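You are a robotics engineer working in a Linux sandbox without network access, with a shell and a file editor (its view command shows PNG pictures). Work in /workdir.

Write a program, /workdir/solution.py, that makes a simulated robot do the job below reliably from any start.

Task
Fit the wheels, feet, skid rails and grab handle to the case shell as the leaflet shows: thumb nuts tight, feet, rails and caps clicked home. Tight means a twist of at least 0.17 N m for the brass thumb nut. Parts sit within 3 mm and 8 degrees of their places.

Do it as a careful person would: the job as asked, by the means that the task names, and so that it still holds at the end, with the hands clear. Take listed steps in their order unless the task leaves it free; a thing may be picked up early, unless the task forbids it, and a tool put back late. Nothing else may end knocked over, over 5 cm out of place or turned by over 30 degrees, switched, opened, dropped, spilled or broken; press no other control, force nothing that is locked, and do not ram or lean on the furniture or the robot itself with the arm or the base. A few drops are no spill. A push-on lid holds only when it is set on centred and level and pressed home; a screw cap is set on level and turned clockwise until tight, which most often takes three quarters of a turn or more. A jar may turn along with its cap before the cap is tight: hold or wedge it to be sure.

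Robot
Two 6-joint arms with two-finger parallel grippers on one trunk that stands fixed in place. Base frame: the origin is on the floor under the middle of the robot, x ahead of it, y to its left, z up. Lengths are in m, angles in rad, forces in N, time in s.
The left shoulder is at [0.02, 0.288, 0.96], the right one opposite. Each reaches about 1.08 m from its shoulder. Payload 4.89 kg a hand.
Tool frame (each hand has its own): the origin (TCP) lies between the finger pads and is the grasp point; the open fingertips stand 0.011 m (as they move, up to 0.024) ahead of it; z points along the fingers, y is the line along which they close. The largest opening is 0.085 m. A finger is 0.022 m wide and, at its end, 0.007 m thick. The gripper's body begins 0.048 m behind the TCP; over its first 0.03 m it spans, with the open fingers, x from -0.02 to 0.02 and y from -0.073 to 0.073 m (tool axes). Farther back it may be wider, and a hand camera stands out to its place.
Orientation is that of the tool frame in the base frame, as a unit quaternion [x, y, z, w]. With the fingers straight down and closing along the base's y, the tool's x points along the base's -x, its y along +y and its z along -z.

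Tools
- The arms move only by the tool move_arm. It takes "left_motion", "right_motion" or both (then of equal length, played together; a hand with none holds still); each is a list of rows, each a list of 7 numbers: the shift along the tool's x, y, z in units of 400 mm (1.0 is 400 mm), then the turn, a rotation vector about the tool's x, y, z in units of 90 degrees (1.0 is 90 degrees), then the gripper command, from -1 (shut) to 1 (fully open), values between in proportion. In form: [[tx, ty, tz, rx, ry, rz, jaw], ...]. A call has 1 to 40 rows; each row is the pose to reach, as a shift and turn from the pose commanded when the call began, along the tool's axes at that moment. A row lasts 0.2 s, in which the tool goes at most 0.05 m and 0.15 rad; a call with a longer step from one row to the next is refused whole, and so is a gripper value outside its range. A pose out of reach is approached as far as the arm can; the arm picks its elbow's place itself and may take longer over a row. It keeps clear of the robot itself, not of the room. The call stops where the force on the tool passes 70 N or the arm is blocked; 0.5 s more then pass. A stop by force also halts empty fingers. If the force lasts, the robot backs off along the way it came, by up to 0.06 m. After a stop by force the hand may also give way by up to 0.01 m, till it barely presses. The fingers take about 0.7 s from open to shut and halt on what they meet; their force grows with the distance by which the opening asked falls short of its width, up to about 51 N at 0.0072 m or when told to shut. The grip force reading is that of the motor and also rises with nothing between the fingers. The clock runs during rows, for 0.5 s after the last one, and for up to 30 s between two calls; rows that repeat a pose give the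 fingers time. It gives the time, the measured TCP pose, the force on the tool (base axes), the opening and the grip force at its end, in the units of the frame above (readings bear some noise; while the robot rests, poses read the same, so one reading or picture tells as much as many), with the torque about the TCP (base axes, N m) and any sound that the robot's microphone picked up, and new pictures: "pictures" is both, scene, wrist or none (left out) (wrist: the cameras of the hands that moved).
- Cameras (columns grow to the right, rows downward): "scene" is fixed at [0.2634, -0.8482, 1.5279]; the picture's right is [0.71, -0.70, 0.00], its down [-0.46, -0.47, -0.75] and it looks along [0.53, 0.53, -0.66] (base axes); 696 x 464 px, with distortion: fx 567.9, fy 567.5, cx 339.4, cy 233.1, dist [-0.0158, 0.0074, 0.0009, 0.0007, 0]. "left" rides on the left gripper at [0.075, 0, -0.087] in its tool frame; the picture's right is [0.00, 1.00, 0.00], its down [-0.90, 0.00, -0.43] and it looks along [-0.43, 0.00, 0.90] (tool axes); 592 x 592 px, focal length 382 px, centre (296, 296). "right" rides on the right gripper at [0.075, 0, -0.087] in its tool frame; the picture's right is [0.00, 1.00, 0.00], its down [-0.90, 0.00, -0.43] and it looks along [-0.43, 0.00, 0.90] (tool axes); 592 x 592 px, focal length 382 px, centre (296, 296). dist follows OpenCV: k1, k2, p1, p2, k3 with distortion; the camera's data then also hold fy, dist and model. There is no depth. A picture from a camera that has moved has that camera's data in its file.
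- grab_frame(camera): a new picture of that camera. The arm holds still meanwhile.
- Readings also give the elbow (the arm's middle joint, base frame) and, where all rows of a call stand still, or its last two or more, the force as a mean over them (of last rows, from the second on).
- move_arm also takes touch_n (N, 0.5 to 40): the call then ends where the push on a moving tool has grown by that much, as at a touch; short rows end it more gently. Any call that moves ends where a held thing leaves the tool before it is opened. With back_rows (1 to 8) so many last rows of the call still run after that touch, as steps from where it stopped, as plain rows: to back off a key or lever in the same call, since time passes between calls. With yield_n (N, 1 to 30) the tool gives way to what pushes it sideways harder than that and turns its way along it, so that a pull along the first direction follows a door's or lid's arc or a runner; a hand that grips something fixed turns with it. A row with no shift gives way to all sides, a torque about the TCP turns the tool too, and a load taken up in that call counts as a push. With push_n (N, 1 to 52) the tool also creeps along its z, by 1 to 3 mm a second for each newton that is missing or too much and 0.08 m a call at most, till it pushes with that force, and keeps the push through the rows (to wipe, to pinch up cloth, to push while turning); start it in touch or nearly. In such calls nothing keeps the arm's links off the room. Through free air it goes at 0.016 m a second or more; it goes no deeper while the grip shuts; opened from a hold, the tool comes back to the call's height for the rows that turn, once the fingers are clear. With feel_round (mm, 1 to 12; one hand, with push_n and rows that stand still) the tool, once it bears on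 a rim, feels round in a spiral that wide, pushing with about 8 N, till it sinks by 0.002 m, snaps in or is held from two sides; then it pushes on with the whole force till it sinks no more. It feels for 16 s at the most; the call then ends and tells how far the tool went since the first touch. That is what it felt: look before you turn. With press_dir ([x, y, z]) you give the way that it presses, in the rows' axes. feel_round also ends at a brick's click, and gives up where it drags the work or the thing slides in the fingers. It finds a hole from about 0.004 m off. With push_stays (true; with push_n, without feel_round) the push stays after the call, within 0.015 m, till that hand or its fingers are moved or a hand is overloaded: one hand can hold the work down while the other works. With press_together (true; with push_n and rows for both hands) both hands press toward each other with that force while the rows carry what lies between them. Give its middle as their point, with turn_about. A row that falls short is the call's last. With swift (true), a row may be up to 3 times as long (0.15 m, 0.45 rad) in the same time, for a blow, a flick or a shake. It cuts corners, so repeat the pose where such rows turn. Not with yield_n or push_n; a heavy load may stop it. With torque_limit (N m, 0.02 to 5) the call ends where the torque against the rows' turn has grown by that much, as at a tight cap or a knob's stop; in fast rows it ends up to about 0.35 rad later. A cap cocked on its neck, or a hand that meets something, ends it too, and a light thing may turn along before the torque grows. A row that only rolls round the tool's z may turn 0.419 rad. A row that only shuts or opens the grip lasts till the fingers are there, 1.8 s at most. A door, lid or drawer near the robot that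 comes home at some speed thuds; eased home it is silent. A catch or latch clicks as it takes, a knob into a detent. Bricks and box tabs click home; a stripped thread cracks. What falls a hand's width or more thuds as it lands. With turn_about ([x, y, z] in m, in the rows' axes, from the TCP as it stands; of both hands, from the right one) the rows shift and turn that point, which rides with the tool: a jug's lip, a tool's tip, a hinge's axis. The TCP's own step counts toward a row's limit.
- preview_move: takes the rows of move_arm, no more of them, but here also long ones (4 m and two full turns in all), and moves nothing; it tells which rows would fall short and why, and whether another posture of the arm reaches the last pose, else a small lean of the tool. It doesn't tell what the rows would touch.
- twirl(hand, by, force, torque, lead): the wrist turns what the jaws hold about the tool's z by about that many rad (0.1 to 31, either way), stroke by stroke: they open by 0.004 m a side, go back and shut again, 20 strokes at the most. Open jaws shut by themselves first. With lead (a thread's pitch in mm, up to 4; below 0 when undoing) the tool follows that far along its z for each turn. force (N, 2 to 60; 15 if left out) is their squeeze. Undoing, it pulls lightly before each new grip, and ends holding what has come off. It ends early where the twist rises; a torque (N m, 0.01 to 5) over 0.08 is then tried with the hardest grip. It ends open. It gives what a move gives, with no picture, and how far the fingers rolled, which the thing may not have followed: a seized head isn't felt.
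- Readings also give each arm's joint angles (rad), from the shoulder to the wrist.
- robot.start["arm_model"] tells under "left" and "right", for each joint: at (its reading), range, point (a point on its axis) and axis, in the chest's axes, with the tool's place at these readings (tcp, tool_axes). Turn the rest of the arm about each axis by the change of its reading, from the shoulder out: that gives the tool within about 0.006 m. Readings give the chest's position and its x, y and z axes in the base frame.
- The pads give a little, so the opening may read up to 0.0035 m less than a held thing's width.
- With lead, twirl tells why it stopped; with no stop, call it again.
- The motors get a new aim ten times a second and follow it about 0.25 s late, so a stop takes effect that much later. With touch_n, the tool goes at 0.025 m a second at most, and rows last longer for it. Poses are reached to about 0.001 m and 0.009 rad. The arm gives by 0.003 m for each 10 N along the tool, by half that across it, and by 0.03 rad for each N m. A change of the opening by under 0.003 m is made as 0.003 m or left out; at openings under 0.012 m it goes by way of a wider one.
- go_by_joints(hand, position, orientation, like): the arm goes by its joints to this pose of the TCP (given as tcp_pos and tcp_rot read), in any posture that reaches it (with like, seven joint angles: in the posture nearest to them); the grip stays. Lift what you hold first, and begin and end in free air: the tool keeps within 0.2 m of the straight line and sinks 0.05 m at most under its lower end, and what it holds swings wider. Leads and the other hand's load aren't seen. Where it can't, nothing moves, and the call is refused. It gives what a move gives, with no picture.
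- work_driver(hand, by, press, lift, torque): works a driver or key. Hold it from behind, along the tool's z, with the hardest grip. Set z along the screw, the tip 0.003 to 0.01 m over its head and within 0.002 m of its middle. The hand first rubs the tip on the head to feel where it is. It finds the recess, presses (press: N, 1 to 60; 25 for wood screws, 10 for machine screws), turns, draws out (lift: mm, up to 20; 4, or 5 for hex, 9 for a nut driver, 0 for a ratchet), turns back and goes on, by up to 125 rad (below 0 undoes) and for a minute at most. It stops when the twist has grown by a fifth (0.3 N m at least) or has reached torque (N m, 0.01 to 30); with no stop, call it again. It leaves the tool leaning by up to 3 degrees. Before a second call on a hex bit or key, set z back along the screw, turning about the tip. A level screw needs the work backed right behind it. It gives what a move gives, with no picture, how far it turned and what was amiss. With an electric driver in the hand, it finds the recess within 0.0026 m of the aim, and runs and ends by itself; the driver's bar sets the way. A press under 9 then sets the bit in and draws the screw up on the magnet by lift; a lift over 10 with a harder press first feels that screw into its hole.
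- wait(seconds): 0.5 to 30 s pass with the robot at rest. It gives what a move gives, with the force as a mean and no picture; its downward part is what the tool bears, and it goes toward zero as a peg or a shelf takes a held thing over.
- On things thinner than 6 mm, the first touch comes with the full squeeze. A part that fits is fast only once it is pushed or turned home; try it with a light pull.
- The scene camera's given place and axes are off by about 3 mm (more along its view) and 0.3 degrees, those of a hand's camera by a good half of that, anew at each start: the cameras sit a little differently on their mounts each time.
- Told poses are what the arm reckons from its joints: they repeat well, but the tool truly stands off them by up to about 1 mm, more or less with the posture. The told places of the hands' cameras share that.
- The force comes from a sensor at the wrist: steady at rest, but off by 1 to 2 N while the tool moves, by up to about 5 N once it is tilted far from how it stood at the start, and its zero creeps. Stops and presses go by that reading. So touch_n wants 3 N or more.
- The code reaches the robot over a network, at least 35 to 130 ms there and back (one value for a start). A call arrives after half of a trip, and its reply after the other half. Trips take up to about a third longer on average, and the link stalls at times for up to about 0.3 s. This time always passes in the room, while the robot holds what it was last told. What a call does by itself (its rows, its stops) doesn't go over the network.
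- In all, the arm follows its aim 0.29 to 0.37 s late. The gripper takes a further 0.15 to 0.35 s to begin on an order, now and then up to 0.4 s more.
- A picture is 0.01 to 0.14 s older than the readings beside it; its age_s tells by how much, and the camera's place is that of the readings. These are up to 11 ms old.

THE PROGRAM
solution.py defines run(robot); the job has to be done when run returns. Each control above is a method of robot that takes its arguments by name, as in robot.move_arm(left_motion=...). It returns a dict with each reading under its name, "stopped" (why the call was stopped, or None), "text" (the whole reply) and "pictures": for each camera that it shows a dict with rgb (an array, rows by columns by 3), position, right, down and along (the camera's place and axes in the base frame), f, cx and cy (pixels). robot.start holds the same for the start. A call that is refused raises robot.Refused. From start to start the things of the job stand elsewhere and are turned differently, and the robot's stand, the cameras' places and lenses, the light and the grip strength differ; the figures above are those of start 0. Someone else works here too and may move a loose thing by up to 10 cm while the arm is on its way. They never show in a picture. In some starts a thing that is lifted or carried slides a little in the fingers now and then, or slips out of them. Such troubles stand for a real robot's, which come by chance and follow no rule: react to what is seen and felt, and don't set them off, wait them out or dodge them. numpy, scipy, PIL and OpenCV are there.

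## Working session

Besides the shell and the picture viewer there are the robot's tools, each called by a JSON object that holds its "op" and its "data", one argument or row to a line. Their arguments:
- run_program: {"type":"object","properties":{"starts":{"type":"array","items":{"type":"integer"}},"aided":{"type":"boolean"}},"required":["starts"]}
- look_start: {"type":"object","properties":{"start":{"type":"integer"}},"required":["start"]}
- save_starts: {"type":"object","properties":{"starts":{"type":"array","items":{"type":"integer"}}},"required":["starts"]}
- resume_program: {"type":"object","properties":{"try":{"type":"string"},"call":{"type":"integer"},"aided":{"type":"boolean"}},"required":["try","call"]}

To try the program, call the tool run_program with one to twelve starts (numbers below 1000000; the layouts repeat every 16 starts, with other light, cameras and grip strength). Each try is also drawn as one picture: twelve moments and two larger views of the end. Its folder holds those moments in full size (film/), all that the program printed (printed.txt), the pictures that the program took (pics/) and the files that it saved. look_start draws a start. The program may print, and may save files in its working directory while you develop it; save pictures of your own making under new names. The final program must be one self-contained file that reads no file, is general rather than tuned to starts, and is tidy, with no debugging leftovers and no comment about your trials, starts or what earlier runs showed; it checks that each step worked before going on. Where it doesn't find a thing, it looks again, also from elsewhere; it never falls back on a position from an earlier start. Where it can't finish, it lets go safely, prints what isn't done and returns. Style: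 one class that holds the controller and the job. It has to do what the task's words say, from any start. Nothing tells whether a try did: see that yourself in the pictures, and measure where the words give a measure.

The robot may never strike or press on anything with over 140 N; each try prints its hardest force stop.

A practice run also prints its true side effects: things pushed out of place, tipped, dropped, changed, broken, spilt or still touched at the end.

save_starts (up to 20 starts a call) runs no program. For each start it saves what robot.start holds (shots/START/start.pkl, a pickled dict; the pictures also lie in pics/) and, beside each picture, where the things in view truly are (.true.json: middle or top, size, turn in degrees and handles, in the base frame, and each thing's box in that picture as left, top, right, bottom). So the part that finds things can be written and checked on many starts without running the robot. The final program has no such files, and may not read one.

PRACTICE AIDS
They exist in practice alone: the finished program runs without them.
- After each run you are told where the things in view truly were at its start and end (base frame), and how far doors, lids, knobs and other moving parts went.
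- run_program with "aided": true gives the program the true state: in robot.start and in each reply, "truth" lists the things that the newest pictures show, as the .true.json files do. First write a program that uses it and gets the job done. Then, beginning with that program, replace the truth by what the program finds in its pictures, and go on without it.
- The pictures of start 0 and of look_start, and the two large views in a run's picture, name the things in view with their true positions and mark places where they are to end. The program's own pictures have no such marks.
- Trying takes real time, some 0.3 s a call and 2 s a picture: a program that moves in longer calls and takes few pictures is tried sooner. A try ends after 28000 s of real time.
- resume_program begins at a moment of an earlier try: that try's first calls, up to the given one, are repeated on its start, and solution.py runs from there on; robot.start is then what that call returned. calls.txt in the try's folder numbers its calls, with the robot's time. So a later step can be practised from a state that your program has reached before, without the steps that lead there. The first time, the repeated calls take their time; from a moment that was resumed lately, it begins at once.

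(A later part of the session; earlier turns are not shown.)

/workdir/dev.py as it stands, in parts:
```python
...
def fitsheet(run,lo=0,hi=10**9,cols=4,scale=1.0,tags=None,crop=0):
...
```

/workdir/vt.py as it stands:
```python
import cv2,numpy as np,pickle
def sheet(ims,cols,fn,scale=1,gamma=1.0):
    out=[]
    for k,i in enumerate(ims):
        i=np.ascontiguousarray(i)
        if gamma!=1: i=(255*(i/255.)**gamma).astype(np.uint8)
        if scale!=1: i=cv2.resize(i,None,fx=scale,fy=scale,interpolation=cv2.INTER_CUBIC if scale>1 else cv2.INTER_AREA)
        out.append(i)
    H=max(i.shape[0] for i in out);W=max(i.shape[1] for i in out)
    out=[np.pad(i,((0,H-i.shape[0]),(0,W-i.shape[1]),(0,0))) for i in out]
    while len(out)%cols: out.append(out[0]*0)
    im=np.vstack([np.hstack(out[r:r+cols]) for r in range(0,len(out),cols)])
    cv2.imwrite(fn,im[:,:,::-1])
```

```bash
cd /workdir && grep -v "6dof\|shell shell" runs/020_start19/printed.txt | grep -v "^    " | awk '/   press/{printf "%s:%s ", $4, $NF; next} {print}' | cut -c1-400 | head -90; cat > t.py <<'E'
from dev import *
R='020_start19'
fitsheet(R,190,400,6,1.0,tags=('seen','gripped','in hand','fitted'),crop=320)
E
python t.py
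```

```text
wall -0.876
[155 0s] ===== survey
[155 0s] restage foot right 1.213 4.514
[158 489s] seen foot e0.94 c0.99 [-0.17  1.28  0.  ] [-0.   -0.   -0.16] 
[161 496s] gripped foot e0.60 c0.93 [-0.18 -0.16  0.42] [0.25 0.21 0.63] open 28.3
[164 508s] in hand foot e0.80 c0.99 [-1.57 -0.25  0.21] [ 0.05 -0.03 -0.13] open 28.3
[166 512s] set down foot [ 0.69 -0.68  0.76] [-1.   -0.   -0.06] 0.598
[168 516s] plan foot right 3.3 lean 43.262
[169 519s] seen foot e0.84 c0.86 [-2.32  1.93  0.  ] [ 0.  -0.  -0.8] 
[172 528s] gripped foot e0.51 c0.76 [0.58 1.2  0.37] [ 0.04 -0.06 -0.27] open 28.0
[175 538s] in hand foot e0.87 c0.78 [-1.05 -0.82  1.01] [-0.27 -0.14 -0.05] open 28.0
[177 543s] in hand foot e0.85 c0.86 [ 0.39  0.16 -0.17] [0.07 0.11 0.01] open 28.0
[179 545s] off [-0.09  0.37 15.84]
[180 547s] down foot stopped in row 6 TOUCH [0.08 0.17 2.05]
[183 552s] fitted foot e0.70 c0.95 [-0.19 -0.16  1.62] [ 0.11  0.17 -0.01] 
1.0:1.01] 6.8:0.91] 11.7:0.91] 16.4:0.81] 22.3:0.71] 26.6:0.71] 32.1:0.41]   [192] move_arm: heard: snap
37.2:-0.49] [193 566s] pressed foot True -0.489
[193 566s] ===== foot
[193 566s] plan rail left 0.48 lean 0.0
[195 578s] seen rail e0.70 c0.97 [ 0.79 -0.46 -0.  ] [0.   0.   0.85] 
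[198 584s] gripped rail e0.79 c0.98 [ 1.4  -0.24  1.35] [ 1.54  0.86 -0.27] open 16.0
[199 590s] in hand rail e0.93 c0.96 [ 0.01 -0.61 -0.46] [0.11 0.52 0.09] open 16.0
[201 594s] in hand rail e0.92 c1.00 [-0.26 -0.44 -0.16] [-0.08 -0.51  0.04] open 16.0
[203 596s] off [-0.02  0.17 10.1 ]
[204 598s] down rail stopped in row 5 TOUCH [ 0.87 -0.15  2.58]
[207 602s] fitted rail e0.92 c0.92 [-0.16 -0.24  0.87] [-0.1  -1.13 -0.17] 
0.3:1.81] 4.5:1.71] 8.4:1.61] 12.2:1.61] 17.5:1.51] 21.2:1.41]   [215] move_arm: heard: snap
25.4:0.71] [216 615s] pressed rail True 0.711
0.3:0.61] 5.2:0.61] 9.2:0.61] 12.9:0.51] 18.4:0.51] 22.6:0.51] 28.0:0.51] 31.9:0.51] 37.3:0.51] 41.3:0.41] 46.9:0.41] 50.7:0.41] [231 632s] pressed rail False 0.411
1.3:0.71] 5.7:0.61] 9.2:0.61] 14.4:0.61] 17.8:0.61] 21.3:0.61] 26.4:0.51] 29.6:0.51] 34.9:0.51] 38.4:0.51] 43.3:0.51] 46.8:0.51] [246 651s] pressed rail False 0.411
[246 651s] ===== rail
[246 651s] plan rail left 1.029 lean 10.0
[248 662s] seen rail e0.63 c1.00 [-0.16 -0.59  0.  ] [-0.   -0.   -0.05] 
[251 669s] gripped rail e0.76 c0.88 [-0.25  0.42  0.77] [-0.2  -0.28 -0.11] open 16.0
[255 684s] in hand rail e0.85 c0.97 [ 0.04 -0.15  0.12] [-0.05 -0.2  -0.09] open 16.0
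[257 689s] in hand rail e0.86 c0.95 [ 0.22  0.11 -0.03] [ 0.01 -0.01  0.02] open 16.0
[259 691s] off [0.29 0.11 9.74]
[260 693s] down rail stopped in row 4 TOUCH [ 0.68 -0.26  3.32]
[263 698s] fitted rail e0.80 c0.97 [ 0.35 -0.22  2.1 ] [0.07 0.36 0.12] 
0.2:3.68] 4.1:3.48] 8.0:2.98] 12.3:2.68] 14.8:2.28] 19.2:2.18] 24.4:2.18] 27.7:2.08] 32.8:2.08] 36.2:2.08] 41.0:1.98] 44.4:1.98] [279 720s] pressed rail False 1.975
0.9:0.71] 5.4:0.71] 9.0:0.61] 13.2:0.51] 19.4:0.51] 23.5:0.41] 29.1:0.41] 32.9:0.41] 38.6:0.31] 42.9:0.31] 48.1:0.31] 50.1:0.21]   [296] move_arm: heard: snap
[296 751s] pressed rail False 0.211
1.7:0.91] 4.5:0.81] 9.5:0.81] 13.4:0.81] 18.5:0.81] 22.0:0.81] 27.3:0.71] 30.9:0.71] 35.7:0.71] 39.2:0.71] 44.1:0.71] 47.5:0.71] [313 783s] pressed rail False 0.611
[313 783s] ===== rail
[313 783s] plan handle right 0.116 lean 0.0
[316 798s] seen handle e0.66 c0.65 [-0.43  0.55  0.  ] [0.   0.   0.02] 
[319 805s] gripped handle e0.41 c0.96 [-0.49 -0.67  0.76] [-0.15  0.08  0.37] open 19.9
[321 815s] in hand handle e0.47 c0.88 [-0.64 -0.31  0.12] [-0.03  0.78 -0.5 ] open 19.9
[323 819s] in hand handle e0.48 c0.95 [-0.06 -0.12 -0.04] [ 0.04 -0.07 -0.12] open 19.9
[325 822s] off [ 0.14 -0.24 17.64]
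[326 824s] down handle stopped in row 7 TOUCH [ 0.54 -0.04  0.84]
[329 829s] fitted handle e0.68 c0.90 [0.01 0.84 0.16] [ 0.01 -0.47 -0.11] 
[329 829s] ===== handle
[329 829s] plan cap right 0.515 lean 0.0
[331 837s] seen cap e0.87 c0.97 [ 0.05 -0.37  0.  ] [ 0. -0. -0.] 
[334 845s] gripped cap e0.56 c0.60 [ 1.   -0.39  0.2 ] [-0.27  0.38  0.  ] open 17.6
[335 849s] in hand cap e0.78 c0.55 [-0.75  0.18  0.1 ] [ 0.49 -0.11  0.01] open 17.6
[337 854s] in hand cap e0.80 c0.00 [ 0.   -0.18  0.25] [ 0.16 -0.03  0.  ] open 17.6
[339 856s] off [ 0.52 -0.21 12.26]
[340 858s] down cap stopped in row 5 TOUCH [-0.25  0.17  2.86]
[343 862s] fitted cap e0.82 c0.00 [-0.38  0.44  2.67] [ 0.49  0.33 -0.02] 
Setback: the cap is not at its seat
[356 917s] missing [('cap', 1)]
[360 935s] identify cap [ 0.67 -0.06  0.79] [0.04 0.07] [(np.float64(0.79), [-0.0, 0.0, -1.0]), (np.float64(0.85), [0.03, 0.03, 1.0]), (np.float64(0.69), [1.0, -0.07, 0.01]), (np.float64(0.66), [0.96, -0.03, -0.27]), (np.float64(0.3), [-0.0, 0.0, -1.0]), (np.float64(0.22), [1.0, -0.0, -0.0])]
[360 935s] ===== survey
[360 935s] plan cap right 0.674 lean 3.316
[361 941s] seen cap e0.77 c0.00 [-0.01 -0.07  0.  ] [0.   0.   0.16] 
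Setback: the cap is not where it was
```

View /workdir/v/a.png

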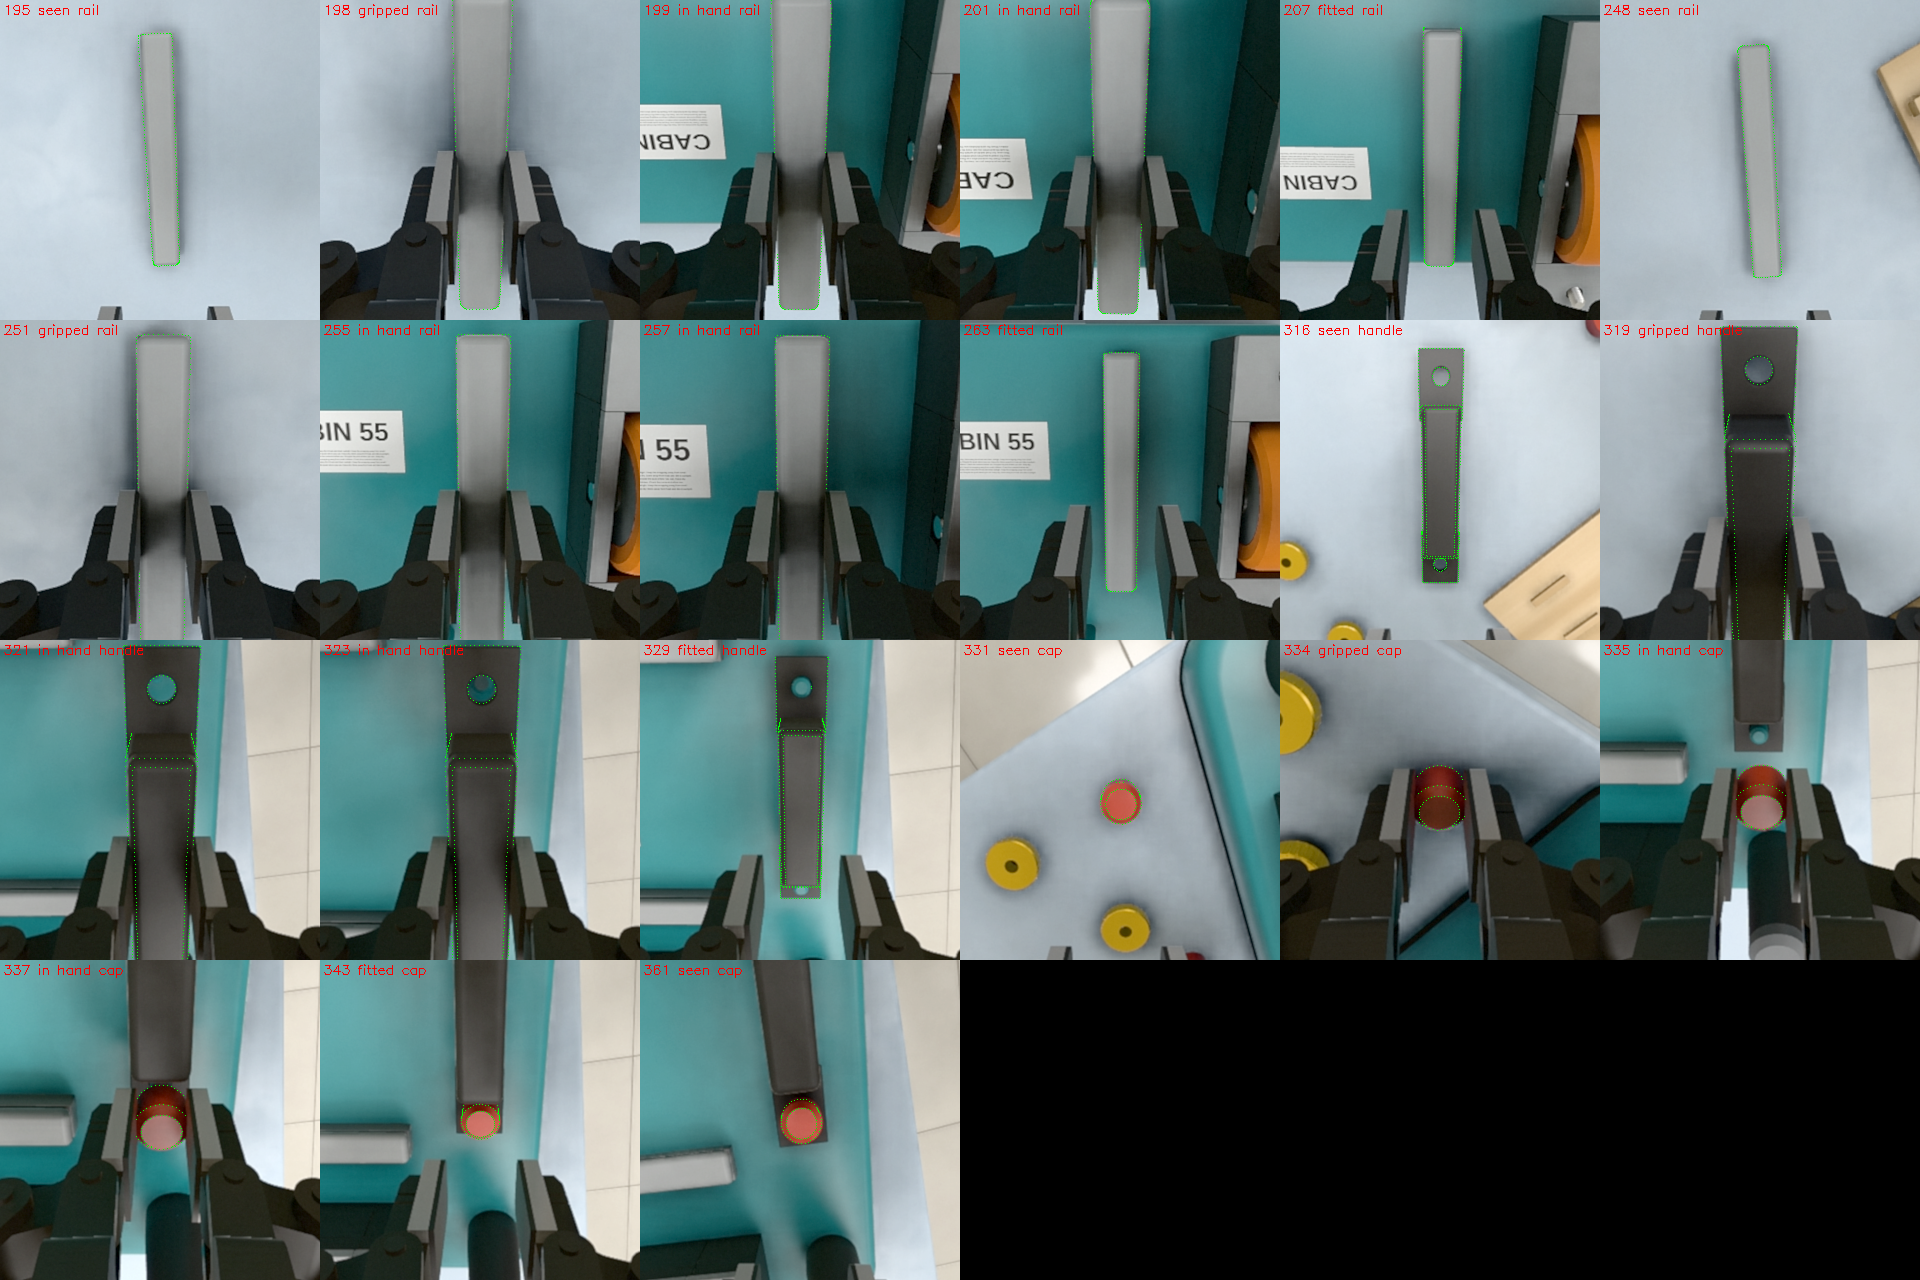

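```bash
cd /workdir && wc -l src/*.py *.py && cat src/a_geo.py src/b_arm.py src/c_kit.py
```

```text
   209 src/a_geo.py
    90 src/b_arm.py
   127 src/c_kit.py
   257 src/d_see.py
   141 src/e_plan.py
   340 src/f_job.py
   428 src/g_job.py
    48 base.py
    12 build.py
    61 cal.py
   106 dev.py
    50 devwrap.py
     5 ed.py
    18 kin_test.py
    75 meas.py
  1650 solution.py
     3 t.py
    20 t2.py
    13 vt.py
     3 x1.py
    26 x2.py
    45 x3.py
     6 x4.py
  3733 total
"""Fits wheels, feet, skid rails and grab handle to a case shell, in the leaflet's order.

The hand cameras find every part by its colour and measure it by fitting the edges of its shape. The shell is slid
to where the arms reach all its studs. Each part is then picked up, measured in the fingers, lined up with its seat,
let down by touch, pressed or screwed home, and checked in a picture.
"""
import math
from functools import lru_cache
from types import SimpleNamespace as Record

import cv2
import numpy as np
from scipy.spatial import ConvexHull
from scipy.spatial.transform import Rotation

MM = 0.001
DEGREE = math.pi / 180
EX, EY, EZ = np.eye(3)
HANDS = ('left', 'right')


# ---------------------------------------------------------------- poses

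def frame(position=(0, 0, 0), axes=None):
    pose = np.eye(4)
    pose[:3, 3] = position
    if axes is not None:
        pose[:3, :3] = axes
    return pose


def turn(vector):
    return cv2.Rodrigues(np.asarray(vector, float))[0]


def turn_vector(axes):
    return Rotation.from_matrix(axes).as_rotvec()


def spin(angle, axis=EZ):
    return frame(axes=turn(axis * angle))


def inverse(pose):
    return frame(-pose[:3, :3].T @ pose[:3, 3], pose[:3, :3].T)


def apply(pose, points):
    return np.asarray(points) @ pose[:3, :3].T + pose[:3, 3]


def shifted(pose, shift):
    moved = np.array(pose)
    moved[..., :3, 3] += shift
    return moved


def turned(pose, vector, centre):
    """The pose turned about a point."""
    axes = turn(vector)
    return frame(centre + axes @ (pose[:3, 3] - centre), axes @ pose[:3, :3])


def unit(vector):
    return vector / np.linalg.norm(vector, axis=-1, keepdims=True)


def swing(start, end):
    """The shortest turn that brings one direction to another."""
    axis = np.cross(start, end)
    sine = np.linalg.norm(axis)
    return (axis / sine if sine > 1e-9 else EY) * math.atan2(sine, start @ end)


def line(start, end, step=45 * MM, angle=0.13):
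    """Poses on the straight way from one pose to another, the first left out."""
    shift, vector = end[:3, 3] - start[:3, 3], turn_vector(end[:3, :3] @ start[:3, :3].T)
    count = math.ceil(max(np.linalg.norm(shift) / step, np.linalg.norm(vector) / angle, 0.5))
    return [frame(start[:3, 3] + shift * k / count, turn(vector * k / count) @ start[:3, :3])
            for k in range(1, count + 1)]


# ---------------------------------------------------------------- shapes (given in mm)

def box(x0, x1, y0, y1, z0, z1):
    return np.array([(x, y, z) for x in (x0, x1) for y in (y0, y1) for z in (z0, z1)], float)


def ring(radius, z, x=0, y=0, sides=40):
    angle = np.arange(sides) * 2 * np.pi / sides
    return np.c_[x + radius * np.cos(angle), y + radius * np.sin(angle), np.full(sides, z)]


def lathe(profile, x=0, y=0, sides=40):
    return np.vstack([ring(radius, z, x, y, sides) for radius, z in profile])


def rectangle(x0, x1, y0, y1, z):
    return np.array([(x0, y0, z), (x1, y0, z), (x1, y1, z), (x0, y1, z)], float)


def rounded(half_x, half_y, corner, z0, z1, fillet):
    """A block with round corners and a round top edge."""
    levels = [(corner, z0)] + [(corner - fillet * (1 - math.cos(a)) + 0.01, z1 - fillet * (1 - math.sin(a)))
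                               for a in np.linspace(0, np.pi / 2, 6)]
    return np.vstack([lathe(levels, sx * (half_x - corner), sy * (half_y - corner), 28)
                      for sx in (-1, 1) for sy in (-1, 1)])


def mirrored(solids, axis):
    """The solids and their mirror images across one axis."""
    return list(solids) + [solid * (1 - 2 * axis) for solid in solids]


def depth_in(planes, points):
    """How far points lie outside a convex solid; below zero inside."""
    return (points @ planes[:, :3].T + planes[:, 3]).max(-1)


def outside(body, points):
    return np.min([depth_in(planes, points) for planes in body.planes], axis=0)


def lattice(low, high, step):
    """Evenly spread points that fill a box."""
    axes = [np.linspace(a, b, math.ceil((b - a) / step) + 1) for a, b in zip(low, high)]
    return np.stack(np.meshgrid(*axes, indexing='ij'), -1).reshape(-1, len(axes))


def solid_body(solids):
    """A body of convex solids."""
    hulls = [ConvexHull(points * MM) for points in solids]
    corners = [hull.points[hull.vertices] for hull in hulls]
    middles = [(c.min(0) + c.max(0)) / 2 for c in corners]
    vertices = np.vstack(corners)
    middle = (vertices.min(0) + vertices.max(0)) / 2
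    return Record(hulls=hulls, planes=[np.unique(hull.equations.round(7), axis=0) for hull in hulls],
                  corners=corners, middles=middles, vertices=vertices, middle=middle,
                  radii=[np.linalg.norm(c - m, axis=1).max() for c, m in zip(corners, middles)],
                  radius=np.linalg.norm(vertices - middle, axis=1).max())


def edged_body(solids, marks=(), faint=(), step=1.5):
    """A body with sample points on its edges and on the marks on its faces. Faint solids show no usable edges."""
    body = solid_body(list(solids) + list(faint))
    samples = []

    def sample(a, b, face_a, face_b, sharp, least=0.0):
        count = max(1, round(np.linalg.norm(b - a) / (step * MM)))
        along = (np.arange(count)[:, None] + 0.5) / count
        weight = max(np.linalg.norm(b - a) / count / (step * MM), least)
        return np.c_[a + along * (b - a), np.tile(np.r_[unit(b - a), face_a, face_b, sharp, weight], (count, 1))]

    for index, hull in enumerate(body.hulls[:len(solids)]):
        own = []
        for face, (corners, neighbours) in enumerate(zip(hull.simplices, hull.neighbors)):
            for k, other in enumerate(neighbours):
                bend = hull.equations[face, :3] @ hull.equations[other, :3]
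                if other > face and bend < 0.99999:
                    a, b = hull.points[np.delete(corners, k)]
                    own.append(sample(a, b, hull.equations[face, :3], hull.equations[other, :3], bend < 0.85))
        own = np.vstack(own)
        for other, planes in enumerate(body.planes):
            if other != index:
                own = own[depth_in(planes, own[:, :3]) > 0.05 * MM]
        samples.append(own)
    for outline, normal in marks:
        samples += [sample(a * MM, b * MM, normal, normal, True, 0.6) for a, b in zip(outline, np.roll(outline, 1, 0))]
    samples = np.vstack(samples)
    body.points, body.tangents, body.face_a, body.face_b = np.split(samples[:, :12], 4, axis=1)
    body.sharp, body.weights = samples[:, 12] > 0, samples[:, 13]
    return body


def skin(solids, step):
    """Points spread over the faces of convex solids."""
    points = []
    for hull in solid_body(solids).hulls:
        for a, b, c in hull.points[hull.simplices]:
            count = math.ceil(max(np.linalg.norm(side) for side in (b - a, c - a, c - b)) / (step * MM))
            points += [a + (i * (b - a) + j * (c - a)) / count for i in range(count + 1) for j in range(count + 1 - i)]
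    points = np.array(points)
    return points[np.unique(np.round(points / (0.7 * step * MM)), axis=0, return_index=True)[1]]


def hidden(points, eye, body, pose, margin=-0.15 * MM):
    """Which points the body, grown by the margin, hides from the eye."""
    back = inverse(pose)
    points, eye = apply(back, points), apply(back, eye)
    rays = points - eye
    squares = (rays ** 2).sum(1)

    def passing(middle, radius):
        closest = np.clip(rays @ (middle - eye) / squares, 0, 1)
        return ((eye + closest[:, None] * rays - middle) ** 2).sum(1) < (radius + 2 * abs(margin)) ** 2

    result = np.zeros(len(points), bool)
    if not passing(body.middle, body.radius).any():
        return result
    for planes, middle, radius in zip(body.planes, body.middles, body.radii):
        near = np.flatnonzero(passing(middle, radius) & ~result)
        if len(near):
            start = planes[:, :3] @ eye + planes[:, 3] - margin
            slope = rays[near] @ planes[:, :3].T
            crossing = -start / np.where(np.abs(slope) < 1e-12, 1e-12, slope)
            enter = np.where(slope < 0, crossing, 0).max(1)
            leave = np.where(slope >= 0, crossing, 1).min(1)
            result[near] = enter < np.minimum(leave, 1)
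    return result


# ---------------------------------------------------------------- the arms

ARM_BASE = np.array([0.06, -0.42, 0.96])
UPPER_ARM, FOREARM, SIDE_STEP, WRIST, HAND = 0.425, 0.392, 0.134, 0.1, 0.242
JOINT_LOW = np.array([-2.8, -1.5, 0.25, -1.0, 0.4, -2.9])
JOINT_HIGH = np.array([2.8, 1.85, 2.7, 3.0, 2.75, 2.9])
MIRROR = {'left': np.array([1.0, -1, 1]), 'right': np.ones(3)}
FULL_OPENING = 85 * MM
CAMERA = np.array([75, 0, -87]) * MM
DOWN = turn(EY * math.pi)


def arm_posture(hand, poses):
    """For tool poses, the joint angles (NaN out of reach) and the places of the wrist's three housings."""
    mirror = MIRROR[hand]
    axes = poses[..., :3, :3] * np.outer(mirror, mirror)
    ahead = axes[..., 2]
    outer = poses[..., :3, 3] * mirror - ARM_BASE - HAND * ahead
    with np.errstate(invalid='ignore'):
        pan = np.arctan2(outer[..., 1], outer[..., 0]) - np.arcsin(SIDE_STEP / np.hypot(outer[..., 0], outer[..., 1]))
        out = np.stack([np.cos(pan), np.sin(pan), 0 * pan], -1)
        side = np.cross(EZ, out)
        link = unit(np.cross(ahead, side))
        inner = outer - WRIST * link
        far, high = (inner * out).sum(-1), inner[..., 2]
        elbow = np.arccos((far ** 2 + high ** 2 - UPPER_ARM ** 2 - FOREARM ** 2) / (2 * UPPER_ARM * FOREARM))
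        lift = np.arctan2(far, high) - np.arctan2(FOREARM * np.sin(elbow), UPPER_ARM + FOREARM * np.cos(elbow))
        joints = np.stack([pan, lift, elbow, lift + elbow - np.arctan2(-link[..., 2], (link * out).sum(-1)),
                           np.arccos((ahead * side).sum(-1)),
                           np.arctan2((link * axes[..., 1]).sum(-1), -(link * axes[..., 0]).sum(-1))], -1)
    return joints, (np.stack([outer, inner, inner - SIDE_STEP * side], -2) + ARM_BASE) * mirror


def tool_pose(hand, joints):
    pan, lift, elbow, tilt, bend, roll = joints
    out, side = np.array([math.cos(pan), math.sin(pan), 0]), np.array([-math.sin(pan), math.cos(pan), 0])
    link = math.cos(lift + elbow - tilt) * out - math.sin(lift + elbow - tilt) * EZ
    ahead = math.cos(bend) * side + math.sin(bend) * np.cross(side, link)
    across = -math.cos(roll) * link - math.sin(roll) * np.cross(ahead, link)
    position = ARM_BASE + SIDE_STEP * side + WRIST * link + HAND * ahead
    for length, angle in ((UPPER_ARM, lift), (FOREARM, lift + elbow)):
        position = position + length * (math.sin(angle) * out + math.cos(angle) * EZ)
    mirror = MIRROR[hand]
    return frame(position * mirror, np.c_[across, np.cross(ahead, across), ahead] * np.outer(mirror, mirror))


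def reachable(hand, poses):
    joints = arm_posture(hand, poses)[0]
    return ((joints > JOINT_LOW) & (joints < JOINT_HIGH)).all(-1)


def within_reach(hand, pose):
    """The pose, drawn level toward the arm's base until the arm spans the distance."""
    inward = unit((ARM_BASE * MIRROR[hand] - pose[:3, 3]) * (1, 1, 0))
    options = shifted(np.tile(pose, (200, 1, 1)), np.arange(200)[:, None] * 2 * MM * inward)
    return options[np.argmax(arm_posture(hand, options)[0][:, 2] > JOINT_LOW[2] - 0.05)]


def fingertip(opening):
    """How far the fingertips stand ahead of the tool's origin."""
    return math.sqrt((57.1 * MM) ** 2 - (opening / 2 - 4.9 * MM) ** 2) - 32.9 * MM


@lru_cache(None)
def gripper_solids(millimetres):
    """The fingers at an opening, and the rest of the hand."""
    half, tip = millimetres / 2, fingertip(millimetres * MM) / MM
    knuckle = [(13, half + 2, tip - 38), (13, half + 14, tip - 38), (13, half + 30, tip - 44),
               (18, half + 2, tip - 55), (13, half + 31, tip - 52), (19.5, 7, -80),
               (14, 61 + 0.08 * millimetres, -60 - 0.33 * millimetres)]
    fingers = [box(-11, 11, half, half + 7, tip - 37.5, tip), box(-7.5, 7.5, half + 5, half + 12, tip - 40, tip - 7)]
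    rest_of_hand = [np.vstack([rectangle(-20, 20, -21, 21, -48), box(-30, 30, -40, 40, -105, -78)]),
                    lathe([(38, -200), (38, -100)], sides=12), box(-56, -30, -16, 16, -126, -79),
                    np.array([(x, y, z) for y in (-16, 16) for x, z in ((64, -91), (84, -80), (100, -108), (79, -119))])]
    return mirrored(fingers, EY), mirrored([np.vstack(mirrored([np.array(knuckle)], EX))], EY) + rest_of_hand


@lru_cache(None)
def gripper_body(millimetres):
    """What of the hand can stand in its camera's picture."""
    fingers, others = gripper_solids(millimetres)
    return solid_body(fingers + others[:3])


@lru_cache(None)
def gripper_points(millimetres):
    fingers, others = gripper_solids(millimetres)
    return skin(fingers, 5), skin(others, 10)


# ---------------------------------------------------------------- the kit (given in mm)

TABLE = 0.74
SHELL_TOP = 40
UNSEEN, BLUE, DARK, GREY, WHITE, TEAL, RED, ORANGE, BRASS, WOOD = range(10)
STUDS = [(x, y) for x in (-135.5, 135.5) for y in (-24.2, 80)]
STUD_HOLES = [(0, -52.1), (0, 52.1)]
WHEEL_PLACES = [(x, 27.9) for x in (-135.5, 135.5)]
FOOT_PEGS = [(x, -76) for x in (-135.5, 135.5)]
HANDLE_PEGS = [(x, -68.1) for x in (-54.2, 54.2)]
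RAIL_PEGS = [(x, y) for x in (-72.5, 72.5) for y in (-12, 68)]
PEGS = [(FOOT_PEGS, 6, 54), (HANDLE_PEGS, 4, 55.7), (RAIL_PEGS, 3.2, 48)]
TYRE = ((32, 3), (31.7, 6.5), (30.8, 8.8), (29.5, 10.2), (27.8, 11), (26, 11.1))
HALF_TURN = [spin(0), spin(math.pi)]
ROUND = [spin(k * 15 * DEGREE) for k in range(24)]


def holes(radius, places, top, bottom=0):
    return [(ring(radius, z, x, y, 24), normal) for x, y in places for z, normal in ((top, EZ), (bottom, -EZ))]


def pegs(places, radius, top, bottom=38):
    return [lathe([(radius, bottom), (radius, top - 2), (radius - 1.1, top)], x, y, 16) for x, y in places]


def seats(places, height, axes=None):
    return [frame(np.array([x, y, height]) * MM, axes) for x, y in places]


def rest(body, up):
    """The pose of a body that lies on the table with one of its directions upward."""
    axes = turn(swing(unit(np.array(up, float)), EZ))
    middle = axes @ body.middle
    return frame((-middle[0], -middle[1], TABLE - (body.vertices @ axes[2]).min()), axes)


def grip(point, across, width, bites, angles=range(0, 360, 5)):
    """The ways to pinch a thing at a point: tool poses in its frame, from some angles round the line along which the
    fingers close, with the fingertips so many mm past the point."""
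    across, holds, costs = unit(np.array(across, float)), [], []
    first = -EZ if abs(across[2]) < 0.5 else EX
    for angle in angles:
        ahead = turn(across * angle * DEGREE) @ first
        for bite in bites:
            for side in (across, -across):
                holds.append(frame(np.array(point) * MM + (bite * MM - fingertip(width * MM)) * ahead,
                                   np.c_[np.cross(side, ahead), side, ahead]))
                costs.append(0.4 * bites.index(bite) / len(bites))
    return Record(point=np.array(point) * MM, width=width * MM, holds=np.array(holds), costs=np.array(costs))


def turns_matter(sort, pose):
    """Whether a thing in this pose looks different when it is turned about the upright."""
    return len(sort.spins) <= 2 or abs(pose[2, 2]) < 0.99


def kind(name, body, colours, count, ups, level=0, trim=(), drop=0, clicks=(), **facts):
    """One sort of thing. It comes resting in the first of its ways, so many mm above the table, and is seated with
    the first of its grips."""
    return Record(name=name, body=body, colours=colours, trim=trim, count=count, drop=drop, clicks=clicks,
                  rests=[rest(body, up) for up in ups], comes=shifted(rest(body, ups[0]), EZ * level * MM), **facts)


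SHELL = kind(
    'shell', edged_body(
        [rounded(170, 102, 21.5, 0, 40, 6.5)] + pegs(STUDS, 3.1, 91.1, 81),
        [(rectangle(-35.3, 35.3, 24.9, 55.4, 40), EZ)]
        + [(ring(radius - 1.25, top, x, y, 20), EZ) for places, radius, top in PEGS for x, y in places],
        pegs(STUDS, 2.9, 83) + [peg for sizes in PEGS for peg in pegs(*sizes)], step=2.5),
    (TEAL,), 1, [EZ], trim=(WHITE, DARK, GREY, ORANGE, BRASS, RED), spins=[spin(0)],
    grips=[grip((x, y, 62), EX, 40, (10, 4)) for x, y in WHEEL_PLACES])
KEEPER_RACK = Record(
    name='keeper rack', colours=(WOOD,), trim=(),
    body=solid_body([box(-86, 86, -71, 71, 0, 5)] + mirrored([box(-81, 81, 37, 47, 5, 17)], EY)))
WHEEL_RACK = Record(
    name='wheel rack', colours=(WOOD,), trim=(),
    body=solid_body([box(-86, 86, -41, 41, 0, 6)] + mirrored([box(30, 60, -23, 23, 5, 12)], EX)))
HOUSING = kind(
    'housing', edged_body(
        mirrored([box(-20, 20, 36.2, 66, 0, 38.6)], EY) + mirrored([box(13.1, 20, -4.7, 4.7, 0, 29.6)], EX)
        + mirrored(mirrored([box(13.1, 20, 4.7, 36.2, 0, 38.6)], EX), EY), holes(4, STUD_HOLES, 38.6)),
    (DARK,), 2, [EZ, -EZ, EX], spins=HALF_TURN, seats=seats(WHEEL_PLACES, SHELL_TOP),
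    entry=51.1, slack=3, grips=[grip((0, 0, 22), EX, 40, (10, 4))])
WHEEL = kind(
    'wheel', edged_body(
        [lathe([(radius, side * z) for radius, z in TYRE for side in (-1, 1)], sides=60),
         lathe([(3.9, -18.8), (3.9, 18.8)], sides=20)],
        holes(21.3, [(0, 0)], 11.1, -11.1)),
    (ORANGE,), 2, [EX, (0.3, 0, 0.95)], 8, (GREY, DARK, WHITE),
    spins=ROUND + [pose @ spin(math.pi, EX) for pose in ROUND],
    seats=seats(WHEEL_PLACES, 73.5, turn(-EY * math.pi / 2)),
    entry=9, slack=6.5, grips=[grip((0, 0, 0), EZ, 22, (-11, -14))])
KEEPER = kind(
    'keeper', edged_body(
        mirrored([box(-20, 20, 34.6, 66.1, 0, 4.8)], EY) + mirrored([box(13.1, 20, -34.6, 34.6, 0, 4.8)], EX),
        holes(3.8, STUD_HOLES, 4.8)),
    (GREY,), 2, [EZ], 17, spins=HALF_TURN, seats=seats(WHEEL_PLACES, 78.6),
    entry=12.5, slack=8, drop=4, grips=[grip((0, 0, 2.5), EX, 40, (5, 3, 1.5, 0))])
NUT = kind(
    'thumb nut', edged_body([lathe([(12.5, 4.3), (12.5, 11.1), (12, 12)])], holes(3.25, [(0, 0)], 12),
                            [lathe([(7, 0), (7, 4.7)], sides=24)], step=1),
    (BRASS,), 4, [EZ, -EZ], spins=ROUND, seats=seats(STUDS, 83.6),
    entry=7.5, slack=9, grips=[grip((0, 0, 8), EY, 24, (6, 4, 2), [0]), grip((0, 0, 8), EY, 24, (5, 3, 1))])
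FOOT = kind(
    'foot', edged_body([lathe([(14.9, 0), (14.9, 12), (12.4, 58.3), (12.4, 63.2), (9.55, 66)])],
                       [(ring(6.5, 0), -EZ)], step=1),
    (DARK,), 2, [(1, 0, -0.057), EZ, -EZ], trim=(GREY,), spins=ROUND, seats=seats(FOOT_PEGS, SHELL_TOP),
    entry=14, slack=9, clicks=[(0, 0, 66)], grips=[grip((0, 0, 36), EY, 27.5, (10, 6, 3))])
RAIL = kind(
    'rail', edged_body([np.vstack([box(-8, 8, -60, 60, 0, 9), rounded(8, 60, 3, 9, 15.7, 3)])],
                       [(ring(3.5, 0, 0, y), -EZ) for y in (-40, 40)]),
    (GREY, DARK), 2, [EZ, -EZ, EX], spins=HALF_TURN, seats=seats([(-72.5, 28), (72.5, 28)], SHELL_TOP),
    entry=8, slack=5, clicks=[(0, 0, 15.7), (0, 40, 15.7), (0, -40, 15.7)], grips=[grip((0, 0, 9), EX, 16, (5, 3, 1))])
HANDLE = kind(
    'handle', edged_body(
        mirrored([box(33, 67, -12, 12, 0, 5), box(33, 40, -10, 10, 5, 26)], EX)
        + [np.vstack([box(-40, 40, -10, 10, 26, 31.5), rectangle(-38, 38, -8, 8, 33.5)])],
        holes(4.5, [(-54.2, 0), (54.2, 0)], 5)),
    (DARK,), 1, [EZ, -EZ, EY], spins=HALF_TURN, seats=seats([(0, -68.1)], SHELL_TOP),
    entry=15.7, slack=3, grips=[grip((0, 0, 29), EY, 20, (8, 4))])
CAP = kind(
    'cap', edged_body([lathe([(9, 0), (9, 12.4), (6.6, 15)])], [(ring(4, 0), -EZ)], step=1),
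    (RED,), 2, [EZ, -EZ, EX], spins=ROUND, seats=seats(HANDLE_PEGS, 45),
    entry=10.7, slack=7.5, clicks=[(0, 0, 15)], grips=[grip((0, 0, 8), EY, 18, (4, 2, 0))])
STEPS = (HOUSING, WHEEL, KEEPER, NUT, FOOT, RAIL, HANDLE, CAP)
```

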